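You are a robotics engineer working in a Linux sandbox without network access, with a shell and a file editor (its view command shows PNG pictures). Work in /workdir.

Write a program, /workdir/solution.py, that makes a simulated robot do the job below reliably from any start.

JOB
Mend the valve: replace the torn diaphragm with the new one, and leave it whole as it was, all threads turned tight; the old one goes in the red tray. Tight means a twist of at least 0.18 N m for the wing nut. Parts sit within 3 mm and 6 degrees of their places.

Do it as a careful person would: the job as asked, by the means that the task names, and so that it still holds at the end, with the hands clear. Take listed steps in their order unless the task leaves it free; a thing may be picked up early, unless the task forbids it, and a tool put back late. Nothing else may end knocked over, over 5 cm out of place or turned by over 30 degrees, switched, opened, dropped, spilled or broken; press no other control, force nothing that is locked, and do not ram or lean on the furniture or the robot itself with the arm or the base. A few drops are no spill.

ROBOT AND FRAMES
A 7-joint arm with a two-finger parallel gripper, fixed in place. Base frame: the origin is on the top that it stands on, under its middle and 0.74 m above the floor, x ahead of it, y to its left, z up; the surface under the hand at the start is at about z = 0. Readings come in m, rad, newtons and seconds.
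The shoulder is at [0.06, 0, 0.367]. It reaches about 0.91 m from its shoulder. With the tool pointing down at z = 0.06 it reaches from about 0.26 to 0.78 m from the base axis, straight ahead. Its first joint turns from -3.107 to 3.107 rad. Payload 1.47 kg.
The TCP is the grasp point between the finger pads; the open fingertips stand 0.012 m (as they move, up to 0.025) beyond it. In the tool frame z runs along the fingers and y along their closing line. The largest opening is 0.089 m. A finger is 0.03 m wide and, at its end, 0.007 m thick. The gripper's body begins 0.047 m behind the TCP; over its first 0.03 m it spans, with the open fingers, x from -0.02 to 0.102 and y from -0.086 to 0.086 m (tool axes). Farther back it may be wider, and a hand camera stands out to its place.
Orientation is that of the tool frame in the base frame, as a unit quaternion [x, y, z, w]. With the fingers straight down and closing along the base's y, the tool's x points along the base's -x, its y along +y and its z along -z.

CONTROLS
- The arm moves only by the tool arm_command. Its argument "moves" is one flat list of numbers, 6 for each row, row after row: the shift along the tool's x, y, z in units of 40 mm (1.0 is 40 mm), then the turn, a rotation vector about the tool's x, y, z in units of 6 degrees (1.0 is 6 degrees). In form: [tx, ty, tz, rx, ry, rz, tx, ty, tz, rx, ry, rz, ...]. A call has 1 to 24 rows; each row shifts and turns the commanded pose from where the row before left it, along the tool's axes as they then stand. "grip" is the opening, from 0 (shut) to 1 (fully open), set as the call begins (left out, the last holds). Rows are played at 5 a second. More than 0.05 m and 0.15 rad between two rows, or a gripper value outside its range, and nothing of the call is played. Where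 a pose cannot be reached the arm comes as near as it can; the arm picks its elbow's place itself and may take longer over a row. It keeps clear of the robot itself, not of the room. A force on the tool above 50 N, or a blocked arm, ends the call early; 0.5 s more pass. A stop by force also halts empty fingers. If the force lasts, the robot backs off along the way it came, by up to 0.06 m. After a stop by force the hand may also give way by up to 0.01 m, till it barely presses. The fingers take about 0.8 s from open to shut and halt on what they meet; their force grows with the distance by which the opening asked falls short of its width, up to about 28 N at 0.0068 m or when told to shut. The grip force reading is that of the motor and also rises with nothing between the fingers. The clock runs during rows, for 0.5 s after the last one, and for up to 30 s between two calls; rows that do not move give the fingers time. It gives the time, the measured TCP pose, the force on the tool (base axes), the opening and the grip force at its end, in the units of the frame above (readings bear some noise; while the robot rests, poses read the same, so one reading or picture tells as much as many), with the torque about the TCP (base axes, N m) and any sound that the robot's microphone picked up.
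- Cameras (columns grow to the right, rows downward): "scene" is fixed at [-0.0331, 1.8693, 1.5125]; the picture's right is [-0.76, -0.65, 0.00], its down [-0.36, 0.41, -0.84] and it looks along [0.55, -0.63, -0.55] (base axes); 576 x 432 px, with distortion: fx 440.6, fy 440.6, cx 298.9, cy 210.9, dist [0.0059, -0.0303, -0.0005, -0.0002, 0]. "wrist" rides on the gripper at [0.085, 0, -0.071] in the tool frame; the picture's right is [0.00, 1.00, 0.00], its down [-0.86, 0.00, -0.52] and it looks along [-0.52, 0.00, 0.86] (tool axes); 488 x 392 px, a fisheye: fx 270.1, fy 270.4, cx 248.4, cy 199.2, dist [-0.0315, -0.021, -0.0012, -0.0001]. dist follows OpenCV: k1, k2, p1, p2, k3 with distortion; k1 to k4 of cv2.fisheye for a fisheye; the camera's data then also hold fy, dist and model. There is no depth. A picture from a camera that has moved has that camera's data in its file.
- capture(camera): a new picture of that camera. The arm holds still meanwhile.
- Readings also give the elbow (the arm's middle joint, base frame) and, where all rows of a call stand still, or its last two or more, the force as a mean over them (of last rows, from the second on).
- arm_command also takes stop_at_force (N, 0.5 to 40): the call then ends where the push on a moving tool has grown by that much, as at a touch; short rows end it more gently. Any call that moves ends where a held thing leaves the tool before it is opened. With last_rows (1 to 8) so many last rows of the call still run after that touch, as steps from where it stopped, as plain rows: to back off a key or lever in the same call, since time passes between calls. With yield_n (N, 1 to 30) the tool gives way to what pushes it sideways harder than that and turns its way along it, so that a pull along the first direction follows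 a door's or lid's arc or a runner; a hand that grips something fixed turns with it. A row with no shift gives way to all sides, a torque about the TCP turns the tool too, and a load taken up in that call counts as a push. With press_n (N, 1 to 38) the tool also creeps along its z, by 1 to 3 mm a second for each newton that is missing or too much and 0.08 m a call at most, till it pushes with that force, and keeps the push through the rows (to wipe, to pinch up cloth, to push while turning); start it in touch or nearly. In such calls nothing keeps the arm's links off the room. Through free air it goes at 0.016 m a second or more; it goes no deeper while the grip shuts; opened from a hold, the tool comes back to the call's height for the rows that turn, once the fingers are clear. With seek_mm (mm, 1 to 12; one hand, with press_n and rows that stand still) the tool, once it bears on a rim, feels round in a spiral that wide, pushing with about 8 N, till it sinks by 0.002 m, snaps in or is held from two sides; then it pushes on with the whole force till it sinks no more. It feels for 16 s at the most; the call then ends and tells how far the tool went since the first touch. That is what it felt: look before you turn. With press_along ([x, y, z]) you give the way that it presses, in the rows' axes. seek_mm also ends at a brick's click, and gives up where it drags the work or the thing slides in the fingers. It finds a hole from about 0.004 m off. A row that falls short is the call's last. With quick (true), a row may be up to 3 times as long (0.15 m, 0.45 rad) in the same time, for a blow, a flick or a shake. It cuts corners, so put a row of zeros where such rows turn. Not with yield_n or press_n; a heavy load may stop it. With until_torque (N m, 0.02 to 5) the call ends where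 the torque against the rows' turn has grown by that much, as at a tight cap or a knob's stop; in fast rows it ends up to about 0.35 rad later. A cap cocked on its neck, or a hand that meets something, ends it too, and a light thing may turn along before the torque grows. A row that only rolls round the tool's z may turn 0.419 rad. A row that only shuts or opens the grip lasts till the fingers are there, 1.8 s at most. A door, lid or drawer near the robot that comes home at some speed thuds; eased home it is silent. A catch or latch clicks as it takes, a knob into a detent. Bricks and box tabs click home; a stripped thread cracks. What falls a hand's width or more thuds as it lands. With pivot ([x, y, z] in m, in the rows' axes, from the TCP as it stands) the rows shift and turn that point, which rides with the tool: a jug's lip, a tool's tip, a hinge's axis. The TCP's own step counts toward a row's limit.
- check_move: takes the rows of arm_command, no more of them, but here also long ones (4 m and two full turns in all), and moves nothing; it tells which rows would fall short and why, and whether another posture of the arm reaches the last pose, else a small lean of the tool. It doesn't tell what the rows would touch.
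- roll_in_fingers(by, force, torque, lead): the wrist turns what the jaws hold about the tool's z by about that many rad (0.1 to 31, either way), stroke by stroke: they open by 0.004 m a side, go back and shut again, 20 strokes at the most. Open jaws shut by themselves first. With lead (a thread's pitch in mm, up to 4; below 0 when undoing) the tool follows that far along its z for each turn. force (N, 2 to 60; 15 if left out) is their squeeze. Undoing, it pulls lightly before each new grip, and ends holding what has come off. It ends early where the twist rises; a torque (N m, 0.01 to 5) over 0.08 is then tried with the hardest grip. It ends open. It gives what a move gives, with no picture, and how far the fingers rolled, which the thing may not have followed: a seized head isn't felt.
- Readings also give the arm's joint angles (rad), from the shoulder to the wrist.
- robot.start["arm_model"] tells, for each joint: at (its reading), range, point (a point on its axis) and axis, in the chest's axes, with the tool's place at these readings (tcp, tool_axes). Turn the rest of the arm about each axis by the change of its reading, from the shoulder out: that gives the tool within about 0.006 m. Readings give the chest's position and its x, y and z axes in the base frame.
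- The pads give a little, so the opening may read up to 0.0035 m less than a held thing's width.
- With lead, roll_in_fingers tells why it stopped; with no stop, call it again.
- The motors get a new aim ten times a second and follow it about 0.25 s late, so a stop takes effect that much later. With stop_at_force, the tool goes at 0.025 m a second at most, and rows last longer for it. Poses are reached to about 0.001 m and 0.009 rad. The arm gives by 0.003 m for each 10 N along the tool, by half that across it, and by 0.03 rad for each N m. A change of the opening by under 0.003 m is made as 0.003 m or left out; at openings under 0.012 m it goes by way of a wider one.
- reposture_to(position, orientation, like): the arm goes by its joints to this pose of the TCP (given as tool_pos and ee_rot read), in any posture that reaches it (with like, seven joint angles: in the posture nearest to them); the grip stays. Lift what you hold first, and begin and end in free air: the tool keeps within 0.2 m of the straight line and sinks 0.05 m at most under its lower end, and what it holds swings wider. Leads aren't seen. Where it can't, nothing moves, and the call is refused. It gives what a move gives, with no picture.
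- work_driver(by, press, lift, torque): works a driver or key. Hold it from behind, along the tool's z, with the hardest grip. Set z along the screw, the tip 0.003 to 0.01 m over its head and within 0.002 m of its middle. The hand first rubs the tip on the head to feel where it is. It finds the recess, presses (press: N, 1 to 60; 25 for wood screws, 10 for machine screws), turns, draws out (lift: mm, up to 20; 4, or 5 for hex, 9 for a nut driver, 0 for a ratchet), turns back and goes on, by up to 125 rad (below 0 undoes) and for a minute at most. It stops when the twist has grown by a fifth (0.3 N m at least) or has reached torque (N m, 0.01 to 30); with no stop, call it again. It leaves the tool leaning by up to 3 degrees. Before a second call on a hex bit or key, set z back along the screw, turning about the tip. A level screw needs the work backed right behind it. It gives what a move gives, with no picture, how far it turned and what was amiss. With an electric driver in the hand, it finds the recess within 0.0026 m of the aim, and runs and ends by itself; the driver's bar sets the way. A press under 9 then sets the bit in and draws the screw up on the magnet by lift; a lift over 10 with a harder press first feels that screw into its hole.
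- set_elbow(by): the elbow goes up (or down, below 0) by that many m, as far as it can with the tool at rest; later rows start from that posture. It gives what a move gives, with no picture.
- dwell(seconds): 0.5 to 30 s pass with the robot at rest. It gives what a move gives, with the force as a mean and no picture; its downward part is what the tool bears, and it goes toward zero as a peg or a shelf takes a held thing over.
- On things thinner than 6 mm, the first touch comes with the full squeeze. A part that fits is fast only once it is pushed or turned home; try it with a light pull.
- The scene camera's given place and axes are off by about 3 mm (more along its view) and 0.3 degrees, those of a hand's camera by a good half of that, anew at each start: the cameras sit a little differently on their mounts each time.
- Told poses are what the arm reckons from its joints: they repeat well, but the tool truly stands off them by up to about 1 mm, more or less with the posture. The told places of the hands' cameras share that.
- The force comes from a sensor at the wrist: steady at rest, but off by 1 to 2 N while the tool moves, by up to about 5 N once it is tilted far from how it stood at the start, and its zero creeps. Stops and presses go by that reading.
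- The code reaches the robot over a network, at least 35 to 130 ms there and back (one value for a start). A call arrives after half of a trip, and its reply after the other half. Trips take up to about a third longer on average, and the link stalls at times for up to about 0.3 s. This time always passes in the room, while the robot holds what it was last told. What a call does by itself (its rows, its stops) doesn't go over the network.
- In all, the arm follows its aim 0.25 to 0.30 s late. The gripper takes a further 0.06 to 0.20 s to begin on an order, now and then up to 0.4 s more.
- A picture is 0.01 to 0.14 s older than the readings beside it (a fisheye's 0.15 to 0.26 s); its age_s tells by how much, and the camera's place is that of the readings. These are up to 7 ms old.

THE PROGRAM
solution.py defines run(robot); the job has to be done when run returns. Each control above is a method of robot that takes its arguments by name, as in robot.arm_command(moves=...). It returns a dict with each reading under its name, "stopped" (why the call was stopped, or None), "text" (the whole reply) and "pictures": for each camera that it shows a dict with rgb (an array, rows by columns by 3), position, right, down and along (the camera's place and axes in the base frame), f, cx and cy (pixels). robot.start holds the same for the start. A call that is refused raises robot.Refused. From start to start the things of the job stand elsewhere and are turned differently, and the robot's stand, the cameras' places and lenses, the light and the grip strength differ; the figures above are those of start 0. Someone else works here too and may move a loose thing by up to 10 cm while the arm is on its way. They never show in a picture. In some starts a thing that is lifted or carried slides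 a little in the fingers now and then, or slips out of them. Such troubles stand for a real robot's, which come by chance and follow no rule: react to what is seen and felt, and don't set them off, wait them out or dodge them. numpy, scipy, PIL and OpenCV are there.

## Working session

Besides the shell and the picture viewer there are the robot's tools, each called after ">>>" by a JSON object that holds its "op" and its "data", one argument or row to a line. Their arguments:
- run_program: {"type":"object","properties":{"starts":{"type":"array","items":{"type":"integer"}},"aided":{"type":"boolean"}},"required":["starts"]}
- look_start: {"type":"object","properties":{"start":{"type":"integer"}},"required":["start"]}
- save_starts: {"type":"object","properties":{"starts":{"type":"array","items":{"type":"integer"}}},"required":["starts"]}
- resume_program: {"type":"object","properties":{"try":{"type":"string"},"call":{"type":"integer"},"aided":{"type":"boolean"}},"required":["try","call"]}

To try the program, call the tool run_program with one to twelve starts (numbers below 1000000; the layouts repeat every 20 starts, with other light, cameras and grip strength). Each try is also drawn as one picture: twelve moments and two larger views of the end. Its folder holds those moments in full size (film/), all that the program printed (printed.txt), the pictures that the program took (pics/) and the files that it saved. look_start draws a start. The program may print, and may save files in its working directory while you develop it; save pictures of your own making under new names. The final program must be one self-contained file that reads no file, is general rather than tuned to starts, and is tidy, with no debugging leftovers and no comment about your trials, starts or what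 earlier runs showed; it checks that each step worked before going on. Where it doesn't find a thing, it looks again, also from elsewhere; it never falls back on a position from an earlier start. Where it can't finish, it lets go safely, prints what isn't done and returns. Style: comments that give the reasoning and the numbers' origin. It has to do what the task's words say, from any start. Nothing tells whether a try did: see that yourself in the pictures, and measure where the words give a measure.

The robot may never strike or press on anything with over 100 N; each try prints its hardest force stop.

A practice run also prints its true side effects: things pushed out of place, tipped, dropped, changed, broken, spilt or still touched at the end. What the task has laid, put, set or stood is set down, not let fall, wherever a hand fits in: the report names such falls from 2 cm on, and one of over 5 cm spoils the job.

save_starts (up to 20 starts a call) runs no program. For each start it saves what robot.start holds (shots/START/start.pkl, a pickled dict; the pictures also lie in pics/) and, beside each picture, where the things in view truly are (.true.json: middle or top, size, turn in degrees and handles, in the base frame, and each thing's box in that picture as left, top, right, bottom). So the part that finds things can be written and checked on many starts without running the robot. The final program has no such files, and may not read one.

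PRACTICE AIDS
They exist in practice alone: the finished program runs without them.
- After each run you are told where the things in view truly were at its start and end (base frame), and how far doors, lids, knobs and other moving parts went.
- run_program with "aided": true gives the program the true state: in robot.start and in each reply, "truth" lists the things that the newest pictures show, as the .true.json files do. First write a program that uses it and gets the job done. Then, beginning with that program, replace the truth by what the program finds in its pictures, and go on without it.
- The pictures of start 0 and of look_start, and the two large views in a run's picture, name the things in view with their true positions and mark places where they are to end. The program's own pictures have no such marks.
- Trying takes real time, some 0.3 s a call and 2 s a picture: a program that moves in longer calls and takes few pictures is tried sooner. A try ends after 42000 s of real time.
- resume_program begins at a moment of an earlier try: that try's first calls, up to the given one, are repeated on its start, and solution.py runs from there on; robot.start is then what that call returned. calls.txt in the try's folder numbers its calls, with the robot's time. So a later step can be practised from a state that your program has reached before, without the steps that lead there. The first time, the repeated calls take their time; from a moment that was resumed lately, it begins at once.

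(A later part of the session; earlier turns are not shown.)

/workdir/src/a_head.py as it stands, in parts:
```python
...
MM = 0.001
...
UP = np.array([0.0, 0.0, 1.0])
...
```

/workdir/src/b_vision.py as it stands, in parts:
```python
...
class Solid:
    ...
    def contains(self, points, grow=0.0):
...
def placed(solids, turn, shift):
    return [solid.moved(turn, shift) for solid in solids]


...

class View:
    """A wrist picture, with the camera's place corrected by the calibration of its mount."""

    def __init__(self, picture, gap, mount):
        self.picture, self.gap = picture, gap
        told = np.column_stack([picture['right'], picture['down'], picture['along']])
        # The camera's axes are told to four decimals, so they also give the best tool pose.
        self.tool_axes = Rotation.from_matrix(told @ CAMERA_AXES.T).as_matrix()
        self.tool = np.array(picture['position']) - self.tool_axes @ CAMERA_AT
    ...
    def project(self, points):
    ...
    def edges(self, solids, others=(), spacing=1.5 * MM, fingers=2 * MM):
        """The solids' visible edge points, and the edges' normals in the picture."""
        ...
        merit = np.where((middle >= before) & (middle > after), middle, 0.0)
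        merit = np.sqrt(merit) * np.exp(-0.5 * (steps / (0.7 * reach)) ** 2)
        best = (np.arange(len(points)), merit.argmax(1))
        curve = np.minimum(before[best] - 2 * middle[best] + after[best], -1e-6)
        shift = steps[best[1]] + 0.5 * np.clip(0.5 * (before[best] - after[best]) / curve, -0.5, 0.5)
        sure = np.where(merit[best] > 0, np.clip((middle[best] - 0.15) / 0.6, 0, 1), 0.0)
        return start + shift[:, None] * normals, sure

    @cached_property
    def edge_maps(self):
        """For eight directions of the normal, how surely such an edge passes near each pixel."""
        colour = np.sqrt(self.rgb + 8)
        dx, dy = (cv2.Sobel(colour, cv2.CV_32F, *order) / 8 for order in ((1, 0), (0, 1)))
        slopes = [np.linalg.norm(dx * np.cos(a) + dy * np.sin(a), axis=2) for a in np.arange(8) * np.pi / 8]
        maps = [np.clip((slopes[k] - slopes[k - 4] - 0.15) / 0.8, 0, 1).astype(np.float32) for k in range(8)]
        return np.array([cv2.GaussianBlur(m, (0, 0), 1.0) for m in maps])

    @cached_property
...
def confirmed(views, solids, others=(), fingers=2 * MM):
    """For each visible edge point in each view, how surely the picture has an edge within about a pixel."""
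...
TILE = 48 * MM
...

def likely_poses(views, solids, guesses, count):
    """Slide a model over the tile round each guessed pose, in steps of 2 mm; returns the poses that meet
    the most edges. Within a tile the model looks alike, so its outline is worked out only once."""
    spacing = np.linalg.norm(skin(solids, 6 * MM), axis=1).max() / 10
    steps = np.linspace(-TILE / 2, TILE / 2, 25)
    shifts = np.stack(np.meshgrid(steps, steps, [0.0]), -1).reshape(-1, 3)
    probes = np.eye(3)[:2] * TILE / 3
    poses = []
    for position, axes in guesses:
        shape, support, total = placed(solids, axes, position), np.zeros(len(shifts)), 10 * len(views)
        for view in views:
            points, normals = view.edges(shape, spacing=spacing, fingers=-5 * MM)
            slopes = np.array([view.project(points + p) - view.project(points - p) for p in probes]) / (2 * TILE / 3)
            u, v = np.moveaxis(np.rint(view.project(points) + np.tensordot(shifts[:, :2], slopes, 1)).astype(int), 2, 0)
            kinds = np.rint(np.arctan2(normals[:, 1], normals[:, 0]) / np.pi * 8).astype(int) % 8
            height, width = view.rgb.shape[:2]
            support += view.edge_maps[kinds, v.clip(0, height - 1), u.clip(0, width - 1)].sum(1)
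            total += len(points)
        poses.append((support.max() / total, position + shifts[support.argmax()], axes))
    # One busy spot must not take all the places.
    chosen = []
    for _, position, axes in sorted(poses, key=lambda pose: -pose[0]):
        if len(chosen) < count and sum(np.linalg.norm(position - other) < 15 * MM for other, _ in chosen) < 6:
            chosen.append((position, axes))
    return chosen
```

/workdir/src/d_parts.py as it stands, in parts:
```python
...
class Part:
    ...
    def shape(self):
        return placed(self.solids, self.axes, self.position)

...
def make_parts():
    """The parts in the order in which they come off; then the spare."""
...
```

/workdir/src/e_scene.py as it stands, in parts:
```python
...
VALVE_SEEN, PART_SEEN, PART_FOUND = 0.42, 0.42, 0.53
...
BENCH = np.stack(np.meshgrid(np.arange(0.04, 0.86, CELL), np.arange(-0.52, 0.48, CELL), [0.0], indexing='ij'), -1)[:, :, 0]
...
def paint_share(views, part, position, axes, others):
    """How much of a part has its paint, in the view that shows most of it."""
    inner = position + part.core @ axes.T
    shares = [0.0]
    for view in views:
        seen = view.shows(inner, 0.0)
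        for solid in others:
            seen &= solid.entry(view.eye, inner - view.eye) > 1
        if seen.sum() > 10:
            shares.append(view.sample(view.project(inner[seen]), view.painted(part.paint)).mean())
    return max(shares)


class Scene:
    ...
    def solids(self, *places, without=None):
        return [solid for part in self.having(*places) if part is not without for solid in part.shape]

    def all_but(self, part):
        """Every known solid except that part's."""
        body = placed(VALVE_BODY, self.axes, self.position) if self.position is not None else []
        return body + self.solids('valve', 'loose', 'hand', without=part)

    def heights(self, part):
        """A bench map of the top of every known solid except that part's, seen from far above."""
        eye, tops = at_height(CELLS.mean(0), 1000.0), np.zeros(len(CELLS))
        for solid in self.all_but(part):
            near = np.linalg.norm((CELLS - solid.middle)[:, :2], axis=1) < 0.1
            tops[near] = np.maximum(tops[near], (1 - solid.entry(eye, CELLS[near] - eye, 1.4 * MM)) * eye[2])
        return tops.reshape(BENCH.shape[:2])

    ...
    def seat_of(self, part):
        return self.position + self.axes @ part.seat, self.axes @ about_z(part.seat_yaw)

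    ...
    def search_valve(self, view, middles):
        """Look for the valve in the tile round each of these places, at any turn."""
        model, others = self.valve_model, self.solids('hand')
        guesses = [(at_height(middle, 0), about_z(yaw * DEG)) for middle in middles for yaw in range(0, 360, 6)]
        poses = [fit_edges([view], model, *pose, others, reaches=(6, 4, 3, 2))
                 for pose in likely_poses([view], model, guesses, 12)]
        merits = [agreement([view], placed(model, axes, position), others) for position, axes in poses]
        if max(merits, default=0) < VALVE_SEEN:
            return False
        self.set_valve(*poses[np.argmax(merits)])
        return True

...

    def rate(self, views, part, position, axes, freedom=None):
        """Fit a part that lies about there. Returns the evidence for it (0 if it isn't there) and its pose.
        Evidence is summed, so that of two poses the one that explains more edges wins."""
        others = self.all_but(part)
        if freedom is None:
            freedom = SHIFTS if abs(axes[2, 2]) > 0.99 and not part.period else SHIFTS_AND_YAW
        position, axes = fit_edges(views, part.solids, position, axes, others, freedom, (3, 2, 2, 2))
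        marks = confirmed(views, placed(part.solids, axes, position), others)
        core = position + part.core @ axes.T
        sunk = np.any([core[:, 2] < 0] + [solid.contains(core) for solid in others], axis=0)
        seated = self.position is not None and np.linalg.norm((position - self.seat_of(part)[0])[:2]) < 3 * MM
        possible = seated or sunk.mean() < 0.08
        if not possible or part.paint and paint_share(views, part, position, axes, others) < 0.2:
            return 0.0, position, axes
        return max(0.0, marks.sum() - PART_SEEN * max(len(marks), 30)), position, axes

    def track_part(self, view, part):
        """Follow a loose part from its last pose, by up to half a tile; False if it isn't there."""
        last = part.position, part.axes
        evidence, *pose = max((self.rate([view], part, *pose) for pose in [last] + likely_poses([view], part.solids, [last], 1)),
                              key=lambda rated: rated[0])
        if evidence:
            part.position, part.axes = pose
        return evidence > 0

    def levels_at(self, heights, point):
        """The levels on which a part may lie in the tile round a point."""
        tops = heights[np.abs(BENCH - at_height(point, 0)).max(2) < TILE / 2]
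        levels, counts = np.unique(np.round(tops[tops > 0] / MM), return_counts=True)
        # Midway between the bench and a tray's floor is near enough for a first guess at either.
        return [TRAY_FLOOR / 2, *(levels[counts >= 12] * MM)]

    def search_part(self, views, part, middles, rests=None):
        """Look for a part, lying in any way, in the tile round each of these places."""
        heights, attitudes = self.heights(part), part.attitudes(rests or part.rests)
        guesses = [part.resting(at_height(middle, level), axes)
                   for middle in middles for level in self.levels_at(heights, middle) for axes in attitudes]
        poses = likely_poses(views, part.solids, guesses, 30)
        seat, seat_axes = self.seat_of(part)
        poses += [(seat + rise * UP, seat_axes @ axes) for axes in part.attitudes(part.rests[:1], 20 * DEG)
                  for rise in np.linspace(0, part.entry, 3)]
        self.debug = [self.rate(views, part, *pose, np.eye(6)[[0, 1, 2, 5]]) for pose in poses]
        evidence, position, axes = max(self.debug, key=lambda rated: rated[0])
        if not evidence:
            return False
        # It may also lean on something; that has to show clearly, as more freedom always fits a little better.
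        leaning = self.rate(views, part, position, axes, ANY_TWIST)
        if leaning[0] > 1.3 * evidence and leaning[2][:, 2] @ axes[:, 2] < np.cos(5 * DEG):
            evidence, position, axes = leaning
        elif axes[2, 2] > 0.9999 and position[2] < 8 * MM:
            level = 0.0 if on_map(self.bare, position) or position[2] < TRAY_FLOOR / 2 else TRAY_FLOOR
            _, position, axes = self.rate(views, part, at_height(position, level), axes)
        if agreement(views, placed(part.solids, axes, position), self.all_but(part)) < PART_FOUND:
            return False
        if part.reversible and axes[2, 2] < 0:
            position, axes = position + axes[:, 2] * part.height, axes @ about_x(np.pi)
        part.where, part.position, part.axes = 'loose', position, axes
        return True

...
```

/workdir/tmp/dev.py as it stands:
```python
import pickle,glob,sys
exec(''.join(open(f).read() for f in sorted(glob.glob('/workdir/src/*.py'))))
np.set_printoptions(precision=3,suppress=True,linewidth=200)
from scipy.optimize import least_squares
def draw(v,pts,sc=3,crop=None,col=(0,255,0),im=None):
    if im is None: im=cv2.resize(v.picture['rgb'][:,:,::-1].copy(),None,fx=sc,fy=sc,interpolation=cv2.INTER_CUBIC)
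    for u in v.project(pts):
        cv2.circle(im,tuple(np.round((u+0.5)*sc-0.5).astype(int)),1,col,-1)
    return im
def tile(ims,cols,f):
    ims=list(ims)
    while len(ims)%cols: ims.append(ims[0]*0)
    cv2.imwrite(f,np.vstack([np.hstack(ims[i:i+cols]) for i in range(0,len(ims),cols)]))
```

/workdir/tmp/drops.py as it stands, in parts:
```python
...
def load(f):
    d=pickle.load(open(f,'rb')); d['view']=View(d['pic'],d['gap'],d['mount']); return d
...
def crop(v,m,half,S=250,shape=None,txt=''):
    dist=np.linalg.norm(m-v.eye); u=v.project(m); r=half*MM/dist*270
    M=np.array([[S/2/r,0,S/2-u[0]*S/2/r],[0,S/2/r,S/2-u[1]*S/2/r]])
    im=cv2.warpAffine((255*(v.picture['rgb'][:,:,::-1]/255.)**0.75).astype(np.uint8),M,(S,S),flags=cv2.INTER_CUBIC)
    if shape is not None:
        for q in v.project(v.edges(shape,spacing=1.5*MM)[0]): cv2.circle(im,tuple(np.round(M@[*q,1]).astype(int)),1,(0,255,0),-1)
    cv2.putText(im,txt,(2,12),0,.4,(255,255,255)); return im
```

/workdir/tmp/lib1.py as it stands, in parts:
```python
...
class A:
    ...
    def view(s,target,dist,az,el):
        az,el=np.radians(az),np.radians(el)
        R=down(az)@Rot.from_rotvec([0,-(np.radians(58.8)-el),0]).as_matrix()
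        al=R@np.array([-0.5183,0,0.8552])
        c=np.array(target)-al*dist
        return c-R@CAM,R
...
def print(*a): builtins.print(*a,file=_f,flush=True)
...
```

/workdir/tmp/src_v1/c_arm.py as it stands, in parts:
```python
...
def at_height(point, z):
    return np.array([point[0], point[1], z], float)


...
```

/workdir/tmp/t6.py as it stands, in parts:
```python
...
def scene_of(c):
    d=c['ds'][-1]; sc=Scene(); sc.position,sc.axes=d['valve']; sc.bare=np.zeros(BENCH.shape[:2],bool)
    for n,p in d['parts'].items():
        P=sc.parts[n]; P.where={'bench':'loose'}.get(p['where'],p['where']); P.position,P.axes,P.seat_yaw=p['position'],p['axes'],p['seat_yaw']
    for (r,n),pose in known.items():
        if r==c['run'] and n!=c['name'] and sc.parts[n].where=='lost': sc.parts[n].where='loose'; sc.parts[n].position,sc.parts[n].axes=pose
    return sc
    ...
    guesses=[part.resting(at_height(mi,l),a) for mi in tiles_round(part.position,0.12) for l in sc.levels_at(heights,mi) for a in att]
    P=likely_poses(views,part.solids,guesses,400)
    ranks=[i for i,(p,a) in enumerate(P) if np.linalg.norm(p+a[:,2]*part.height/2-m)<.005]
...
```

View /workdir/tmp/a.png

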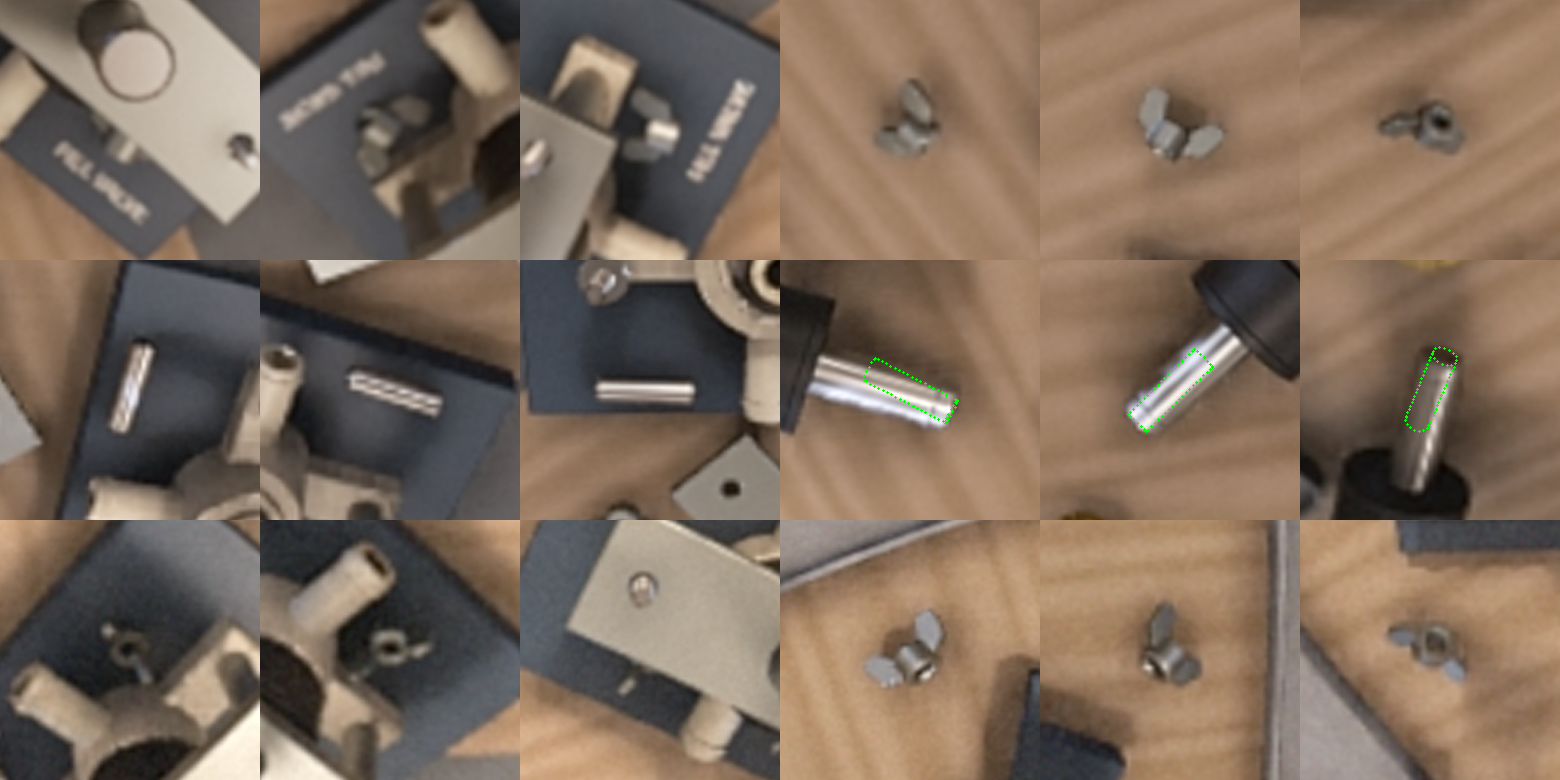

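```bash
cd /workdir && python3 - <<'E'
s=open('src/b_vision.py').read()
a=s.index('    @cached_property\n    def edge_maps'); b=s.index('    @cached_property\n    def tints')
s=s[:a]+'''    def edge_maps(self, known):
        """For eight directions of the normal, how surely such an edge passes near each pixel,
        leaving out the edges that the known solids account for."""
        colour = np.sqrt(self.rgb + 8)
        dx, dy = (cv2.Sobel(colour, cv2.CV_32F, *order) / 8 for order in ((1, 0), (0, 1)))
        slopes = [np.linalg.norm(dx * np.cos(a) + dy * np.sin(a), axis=2) for a in np.arange(8) * np.pi / 8]
        maps = [np.clip((slopes[k] - slopes[k - 4] - 0.1) / 0.45, 0, 1).astype(np.float32) for k in range(8)]
        if known:
            points, normals = self.edges(known, spacing=MM)
            for pixel, kind in zip(np.rint(self.project(points)).astype(int).tolist(), direction_of(normals)):
                for k in (kind - 1, kind, kind - 7):
                    cv2.circle(maps[k], pixel, 2, 0.0, -1)
        return np.array([cv2.GaussianBlur(m, (0, 0), 0.8) for m in maps])

'''+s[b:]
s=s.replace('''class View:''','''def direction_of(normals):
    return np.rint(np.arctan2(normals[:, 1], normals[:, 0]) / np.pi * 8).astype(int) % 8


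class View:''')
s=s.replace('def likely_poses(views, solids, guesses, count):','def likely_poses(views, solids, guesses, known, count):')
s=s.replace('''    poses = []
    for position, axes in guesses:''','''    edge_maps, poses = [view.edge_maps(known) for view in views], []
    for position, axes in guesses:''')
s=s.replace('''        for view in views:
            points, normals = view.edges(shape, spacing=spacing, fingers=-5 * MM)''','''        for view, maps in zip(views, edge_maps):
            points, normals = view.edges(shape, spacing=spacing, fingers=-5 * MM)''')
s=s.replace('''            kinds = np.rint(np.arctan2(normals[:, 1], normals[:, 0]) / np.pi * 8).astype(int) % 8
            height, width = view.rgb.shape[:2]
            support += view.edge_maps[kinds, v.clip(0, height - 1), u.clip(0, width - 1)].sum(1)
''','''            support += maps[direction_of(normals), v.clip(0, maps.shape[1] - 1), u.clip(0, maps.shape[2] - 1)].sum(1)
''')
open('src/b_vision.py','w').write(s)
s=open('src/e_scene.py').read()
s=s.replace('likely_poses([view], model, guesses, 12)','likely_poses([view], model, guesses, [], 12)')
s=s.replace('''        evidence, *pose = max((self.rate([view], part, *pose) for pose in [last] + likely_poses([view], part.solids, [last], 1)),
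                              key=lambda rated: rated[0])''','''        poses = [last] + likely_poses([view], part.solids, [last], self.all_but(part), 1)
        evidence, *pose = max((self.rate([view], part, *pose) for pose in poses), key=lambda rated: rated[0])''')
s=s.replace('''        core = position + part.core @ axes.T
        sunk = np.any([core[:, 2] < 0] + [solid.contains(core) for solid in others], axis=0)
        seated = self.position is not None and np.linalg.norm((position - self.seat_of(part)[0])[:2]) < 3 * MM
        possible = seated or sunk.mean() < 0.08
        if not possible or part.paint''','''        if not self.possible(part, position, axes, others) or part.paint''')
s=s.replace('''    def rate(self''','''    def possible(self, part, position, axes, others):
        """Whether there is room for a part in that pose. On its seat it rightly encloses other solids."""
        core = position + part.core @ axes.T
        sunk = np.any([core[:, 2] < 0] + [solid.contains(core) for solid in others], axis=0)
        return sunk.mean() < 0.08 or np.linalg.norm((position - self.seat_of(part)[0])[:2]) < 3 * MM

    def rate(self''')
s=s.replace('''        poses = likely_poses(views, part.solids, guesses, 30)
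''','''        others = self.all_but(part)
        poses = [pose for pose in likely_poses(views, part.solids, guesses, others, 300)
                 if self.possible(part, *pose, others)][:60]
''')
s=s.replace("placed(part.solids, axes, position), self.all_but(part)) < PART_FOUND","placed(part.solids, axes, position), others) < PART_FOUND")
a=s.index('        tops = heights[np.abs'); b=s.index('    def search_part')
s=s[:a]+'''        tile = np.abs(BENCH - at_height(point, 0)).max(2) < TILE / 2
        levels, counts = np.unique(np.round(heights[tile] / MM), return_counts=True)
        in_tray = (tile & ~self.bare & (heights == 0)).sum() > 40
        return {0.0, TRAY_FLOOR * in_tray, *(levels[counts >= 12] * MM)}

'''+s[b:]
open('src/e_scene.py','w').write(s)
E
sed -i "s/likely_poses(views,part.solids,guesses,400)/[p for p in likely_poses(views,part.solids,guesses,sc.all_but(part),400) if sc.possible(part,*p,sc.all_but(part))]/; s/sc.bare=np.zeros(BENCH.shape\[:2\],bool)/sc.bare=bench_map([load(c['run']+'\/p00%d.pkl'%k)['view'] for k in (1,2)],'wood')/" tmp/t6.py tmp/t5.py; python3 tmp/t6.py
```

```text
start13 first wing nut 3960 [31, 38, 46] [20, 51, 18]
start16 first wing nut 4320 [0, 1, 2, 3, 4, 5, 8, 11] [103, 103, 100, 70, 79, 79, 7, 14]
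start16 plunger 1550 [0, 1, 2, 3, 12, 13, 14, 15] [53, 52, 54, 54, 1, 0, 23, 24]
_start5 second wing nut 4410 [44, 52, 58, 78, 85, 106, 115, 122] [54, 53, 43, 29, 34, 16, 15, 1]
_start9 second wing nut 4140 [0, 3, 16, 19, 22, 27, 30, 31] [101, 101, 102, 60, 31, 48, 31, 49]
```

```bash
cd /workdir && sed -i 's/others)\]\[:60\]/others)][:120]/; s/guesses, others, 300)/guesses, others, 400)/' src/e_scene.py && cat > tmp/t7.py <<'E'
exec(open('/workdir/tmp/drops.py').read())
P={p.name:p for p in make_parts()}; R={}; ims={}
for r in ['018_start0','018_start13','018_start2','018_start4','018_start1']:
    for f in sorted(glob.glob(f'/workdir/runs/{r}/p*.pkl'))[8:]:
        d=load(f); v=d['view']
        for k,p in d['parts'].items():
            if p['where']=='hand':
                part=P[k]; pos=v.tool+v.tool_axes@p['hold'][0]; A=v.tool_axes@p['hold'][1]
                S=np.arange(-4,14.1,.5); ev=[]
                for s in S:
                    m=confirmed([v],placed(part.solids,A,pos-s*MM*UP),fingers=0.7*MM); ev.append(m.sum()-.4*len(m))
                ev=np.array(ev); b=S[ev.argmax()]; far=ev[abs(S-b)>2.2].max()
                key=k.split()[-1]; R.setdefault(key,[]).append('%.1f(%.0f/%.0f)'%(b,ev.max(),far))
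                ims.setdefault(key,[]).append(crop(v,pos+UP*part.height/2,36 if key in('coil','bonnet','bracket') else 22,200,placed(part.solids,A,pos) if len(ims.get(key,[]))%2 else None))
for k in R: print(k,' '.join(R[k]))
tile([i for k in('nut','plunger','diaphragm') for i in ims[k][:8]],8,'tmp/a.png')
E
python3 tmp/t7.py
```

```text
cap 1.0(22/-4) 0.0(9/2) 0.0(11/0) 0.0(11/-3) 0.0(14/-1) 0.5(15/-2) 1.5(9/-1) 0.5(12/-9) 1.5(18/-5)
coil 1.5(86/20) -0.5(26/3) -0.5(27/4) 0.5(58/14) 0.5(42/5) 0.0(40/7) 1.0(62/15) 1.0(48/-9) 1.5(60/10)
nut 0.0(25/-2) 0.5(21/2) -0.5(25/14) -0.5(16/12) -1.0(29/16) -1.5(27/15) -0.5(29/-1) -2.0(27/-3) -1.0(30/15) -1.0(30/14) -1.5(31/8) -1.5(33/15) 0.0(30/1) -0.5(26/-2) -0.5(23/-4) -1.0(26/-4) -0.5(16/-2)
bracket 2.5(86/4) -0.5(75/-8) -0.5(78/-10) 0.0(81/12) 0.0(80/7) 0.0(79/3) 0.5(74/15) 0.0(63/15)
bonnet -1.0(53/28) 0.0(59/15) -0.5(59/16) -0.5(61/19) 0.5(57/25) 0.5(58/26) 0.0(62/25) 0.5(40/13) 0.5(40/13) -0.5(47/17)
plunger 0.0(7/-3) -0.5(9/-1) -0.5(6/4) -0.5(8/-5) -0.5(5/0) 0.5(3/1) 0.5(5/0) 0.0(7/-3) 1.0(6/2) 1.0(5/0)
diaphragm 2.0(-2/-3) 0.0(-2/-6) -2.5(2/-4) 7.5(3/2) 1.0(-1/-5) -2.0(-7/-11) -2.5(-1/-4) 13.5(1/0) 1.5(-4/-6) -1.5(-6/-10) 0.0(-2/-2) -2.5(2/2) -1.0(-7/-10) -1.0(-5/-11)
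```

View /workdir/tmp/a.png

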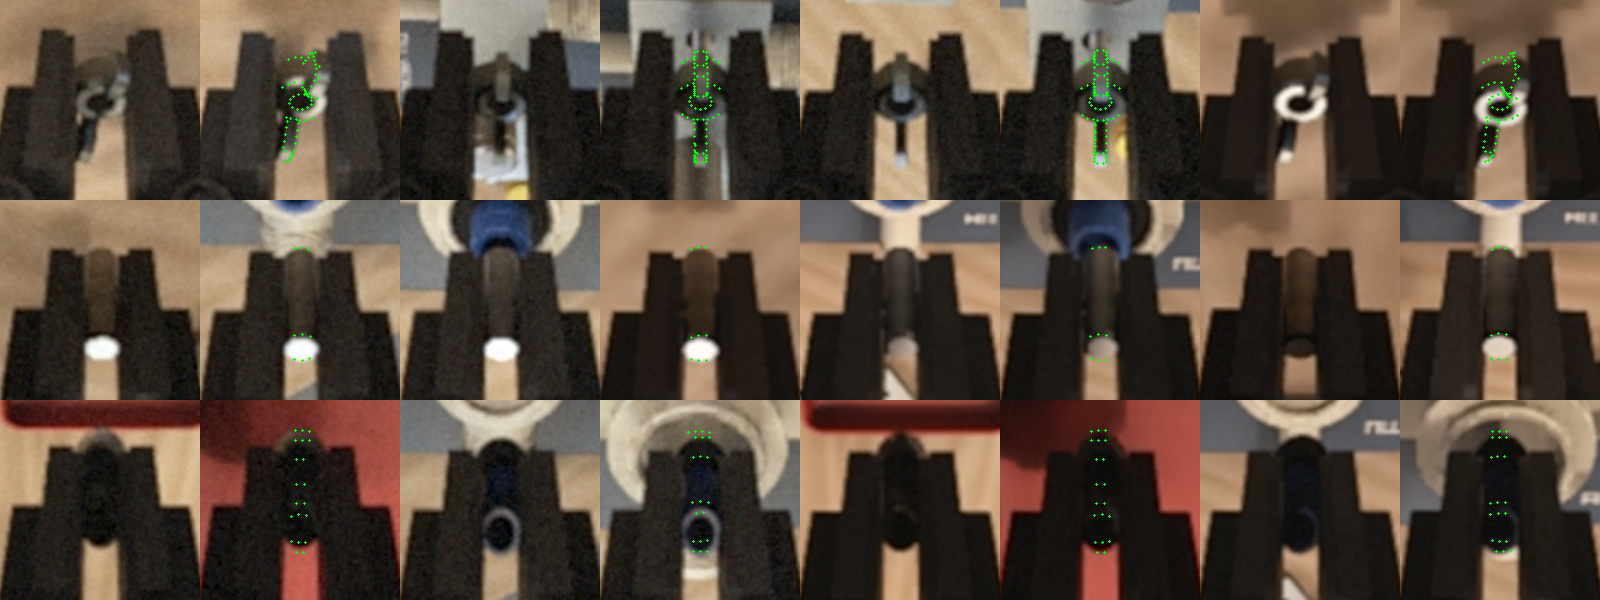

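```bash
cd /workdir && ls -la . src tmp && cat build.sh && wc -l src/*
```

```text
.:
total 104
drwxr-xr-x  8 agent agent  4096 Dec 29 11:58 .
drwxr-xr-x 22 root  root   4096 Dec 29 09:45 ..
-rwxr-xr-x  1 agent agent   192 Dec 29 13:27 build.sh
drwxr-xr-x  2 agent agent  4096 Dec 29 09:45 pics
drwxr-xr-x 37 agent agent  4096 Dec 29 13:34 runs
drwxr-xr-x 22 agent agent  4096 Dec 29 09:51 shots
-rw-r--r--  1 agent agent 61162 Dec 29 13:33 solution.py
drwxr-xr-x  2 agent agent  4096 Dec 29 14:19 src
drwxr-xr-x  3 agent agent  4096 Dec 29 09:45 start0
drwxr-xr-x  3 agent agent  4096 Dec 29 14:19 tmp

src:
total 60
drwxr-xr-x 2 agent agent  4096 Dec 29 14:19 .
drwxr-xr-x 8 agent agent  4096 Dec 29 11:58 ..
-rw-r--r-- 1 agent agent   519 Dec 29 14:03 a_head.py
-rw-r--r-- 1 agent agent 19972 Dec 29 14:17 b_vision.py
-rw-r--r-- 1 agent agent  6611 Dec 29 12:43 c_arm.py
-rw-r--r-- 1 agent agent  5853 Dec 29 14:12 d_parts.py
-rw-r--r-- 1 agent agent 11773 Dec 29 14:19 e_scene.py

tmp:
total 27152
drwxr-xr-x 3 agent agent    4096 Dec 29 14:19 .
drwxr-xr-x 8 agent agent    4096 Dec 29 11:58 ..
-rw-r--r-- 1 agent agent 1331529 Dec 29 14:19 a.png
-rw-r--r-- 1 agent agent 1217795 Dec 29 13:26 b.png
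-rw-r--r-- 1 agent agent 1709394 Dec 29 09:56 c.png
-rw-r--r-- 1 agent agent     669 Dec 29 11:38 chk.py
-rw-r--r-- 1 agent agent    1307 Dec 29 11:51 col.py
-rw-r--r-- 1 agent agent    1299 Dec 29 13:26 crops.py
-rw-r--r-- 1 agent agent     666 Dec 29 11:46 dev.py
-rw-r--r-- 1 agent agent     563 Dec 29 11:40 devlog.py
-rw-r--r-- 1 agent agent    1579 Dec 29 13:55 drops.py
-rw-r--r-- 1 agent agent  767474 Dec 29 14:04 f_bon.png
-rw-r--r-- 1 agent agent  671237 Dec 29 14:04 f_bra.png
-rw-r--r-- 1 agent agent  684883 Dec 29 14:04 f_cap.png
-rw-r--r-- 1 agent agent  717808 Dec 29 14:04 f_coi.png
-rw-r--r-- 1 agent agent   21176 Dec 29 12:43 f_job_old.py
-rw-r--r-- 1 agent agent  478104 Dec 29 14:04 f_new.png
-rw-r--r-- 1 agent agent  916105 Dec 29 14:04 f_nut.png
-rw-r--r-- 1 agent agent  749224 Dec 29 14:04 f_plu.png
-rw-r--r-- 1 agent agent  532621 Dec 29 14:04 f_tor.png
-rw-r--r-- 1 agent agent    4667 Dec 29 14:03 fit3.py
-rw-r--r-- 1 agent agent    3494 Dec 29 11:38 fitdims.py
-rw-r--r-- 1 agent agent    3386 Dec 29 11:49 fitdims2.py
-rw-r--r-- 1 agent agent    2889 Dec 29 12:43 hooks.py
-rw-r--r-- 1 agent agent    1213 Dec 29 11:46 kin.py
-rw-r--r-- 1 agent agent     278 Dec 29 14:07 kn_020_start0_bonnet.pk
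-rw-r--r-- 1 agent agent     278 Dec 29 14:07 kn_020_start0_cap.pk
-rw-r--r-- 1 agent agent     278 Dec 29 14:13 kn_020_start0_first wing nut.pk
-rw-r--r-- 1 agent agent     278 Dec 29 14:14 kn_020_start0_plunger.pk
-rw-r--r-- 1 agent agent     278 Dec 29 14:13 kn_020_start0_second wing nut.pk
-rw-r--r-- 1 agent agent     278 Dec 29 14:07 kn_020_start0_torn diaphragm.pk
-rw-r--r-- 1 agent agent     278 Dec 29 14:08 kn_020_start13_bonnet.pk
-rw-r--r-- 1 agent agent     278 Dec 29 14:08 kn_020_start13_bracket.pk
-rw-r--r-- 1 agent agent     278 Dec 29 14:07 kn_020_start13_cap.pk
-rw-r--r-- 1 agent agent     278 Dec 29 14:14 kn_020_start13_plunger.pk
-rw-r--r-- 1 agent agent     278 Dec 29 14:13 kn_020_start13_second wing nut.pk
-rw-r--r-- 1 agent agent     278 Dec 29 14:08 kn_020_start13_torn diaphragm.pk
-rw-r--r-- 1 agent agent     278 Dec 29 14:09 kn_020_start16_bracket.pk
-rw-r--r-- 1 agent agent     278 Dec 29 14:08 kn_020_start16_cap.pk
-rw-r--r-- 1 agent agent     278 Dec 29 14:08 kn_020_start16_coil.pk
-rw-r--r-- 1 agent agent     278 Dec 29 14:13 kn_020_start16_second wing nut.pk
-rw-r--r-- 1 agent agent     278 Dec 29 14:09 kn_020_start16_torn diaphragm.pk
-rw-r--r-- 1 agent agent     278 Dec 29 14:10 kn_020_start3_bracket.pk
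-rw-r--r-- 1 agent agent     278 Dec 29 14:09 kn_020_start3_cap.pk
-rw-r--r-- 1 agent agent     278 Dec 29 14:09 kn_020_start3_coil.pk
-rw-r--r-- 1 agent agent     278 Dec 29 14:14 kn_020_start3_first wing nut.pk
-rw-r--r-- 1 agent agent     278 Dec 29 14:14 kn_020_start3_plunger.pk
-rw-r--r-- 1 agent agent     278 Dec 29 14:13 kn_020_start3_second wing nut.pk
-rw-r--r-- 1 agent agent     278 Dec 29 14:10 kn_020_start3_torn diaphragm.pk
-rw-r--r-- 1 agent agent     278 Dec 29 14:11 kn_020_start5_bonnet.pk
-rw-r--r-- 1 agent agent     278 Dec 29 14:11 kn_020_start5_bracket.pk
-rw-r--r-- 1 agent agent     278 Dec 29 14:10 kn_020_start5_cap.pk
-rw-r--r-- 1 agent agent     278 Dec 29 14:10 kn_020_start5_coil.pk
-rw-r--r-- 1 agent agent     278 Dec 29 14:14 kn_020_start5_first wing nut.pk
-rw-r--r-- 1 agent agent     278 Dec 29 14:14 kn_020_start5_plunger.pk
-rw-r--r-- 1 agent agent     278 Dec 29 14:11 kn_020_start5_torn diaphragm.pk
-rw-r--r-- 1 agent agent     278 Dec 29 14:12 kn_020_start9_bonnet.pk
-rw-r--r-- 1 agent agent     278 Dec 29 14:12 kn_020_start9_bracket.pk
-rw-r--r-- 1 agent agent     278 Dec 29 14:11 kn_020_start9_coil.pk
-rw-r--r-- 1 agent agent     278 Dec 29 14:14 kn_020_start9_first wing nut.pk
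-rw-r--r-- 1 agent agent     278 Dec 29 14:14 kn_020_start9_plunger.pk
-rw-r--r-- 1 agent agent     278 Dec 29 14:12 kn_020_start9_second wing nut.pk
-rw-r--r-- 1 agent agent     278 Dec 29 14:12 kn_020_start9_torn diaphragm.pk
-rw-r--r-- 1 agent agent    8381 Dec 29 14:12 known.pk
-rw-r--r-- 1 agent agent    2004 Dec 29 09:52 lib0.py
-rw-r--r-- 1 agent agent    4902 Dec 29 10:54 lib1.py
-rw-r--r-- 1 agent agent    1564 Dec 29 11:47 m.py
-rw-r--r-- 1 agent agent     662 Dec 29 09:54 mont.py
-rw-r--r-- 1 agent agent 2802261 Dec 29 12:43 o.png
-rw-r--r-- 1 agent agent     281 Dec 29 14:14 o1.txt
-rw-r--r-- 1 agent agent     276 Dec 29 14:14 o2.txt
-rw-r--r-- 1 agent agent     991 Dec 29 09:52 ov.py
-rw-r--r-- 1 agent agent 3720576 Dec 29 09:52 s0.png
-rw-r--r-- 1 agent agent 3730597 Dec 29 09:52 s1.png
drwxr-xr-x 2 agent agent    4096 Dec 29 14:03 src_v1
-rw-r--r-- 1 agent agent     461 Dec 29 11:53 t1.py
-rw-r--r-- 1 agent agent    1837 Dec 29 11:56 t2.py
-rw-r--r-- 1 agent agent     447 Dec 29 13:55 t3.py
-rw-r--r-- 1 agent agent    1100 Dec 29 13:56 t4.py
-rw-r--r-- 1 agent agent    1824 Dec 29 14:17 t5.py
-rw-r--r-- 1 agent agent    1705 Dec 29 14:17 t6.py
-rw-r--r-- 1 agent agent    1107 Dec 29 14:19 t7.py
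-rw-r--r-- 1 agent agent 3683809 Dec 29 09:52 w0.png
-rw-r--r-- 1 agent agent 3726377 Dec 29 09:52 w1.png
-rw-r--r-- 1 agent agent    1711 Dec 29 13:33 x_drop.py
-rw-r--r-- 1 agent agent    1145 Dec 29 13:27 x_lean.py
-rw-r--r-- 1 agent agent     489 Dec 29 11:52 z.py
#!/bin/bash
cd /workdir
if [ "$1" = final ]; then cat src/*.py > solution.py; else cat src/*.py tmp/hooks.py $@ > solution.py; fi
python3 -c "import ast;ast.parse(open('solution.py').read())"
   18 src/a_head.py
  396 src/b_vision.py
  154 src/c_arm.py
  105 src/d_parts.py
  217 src/e_scene.py
  890 total
```

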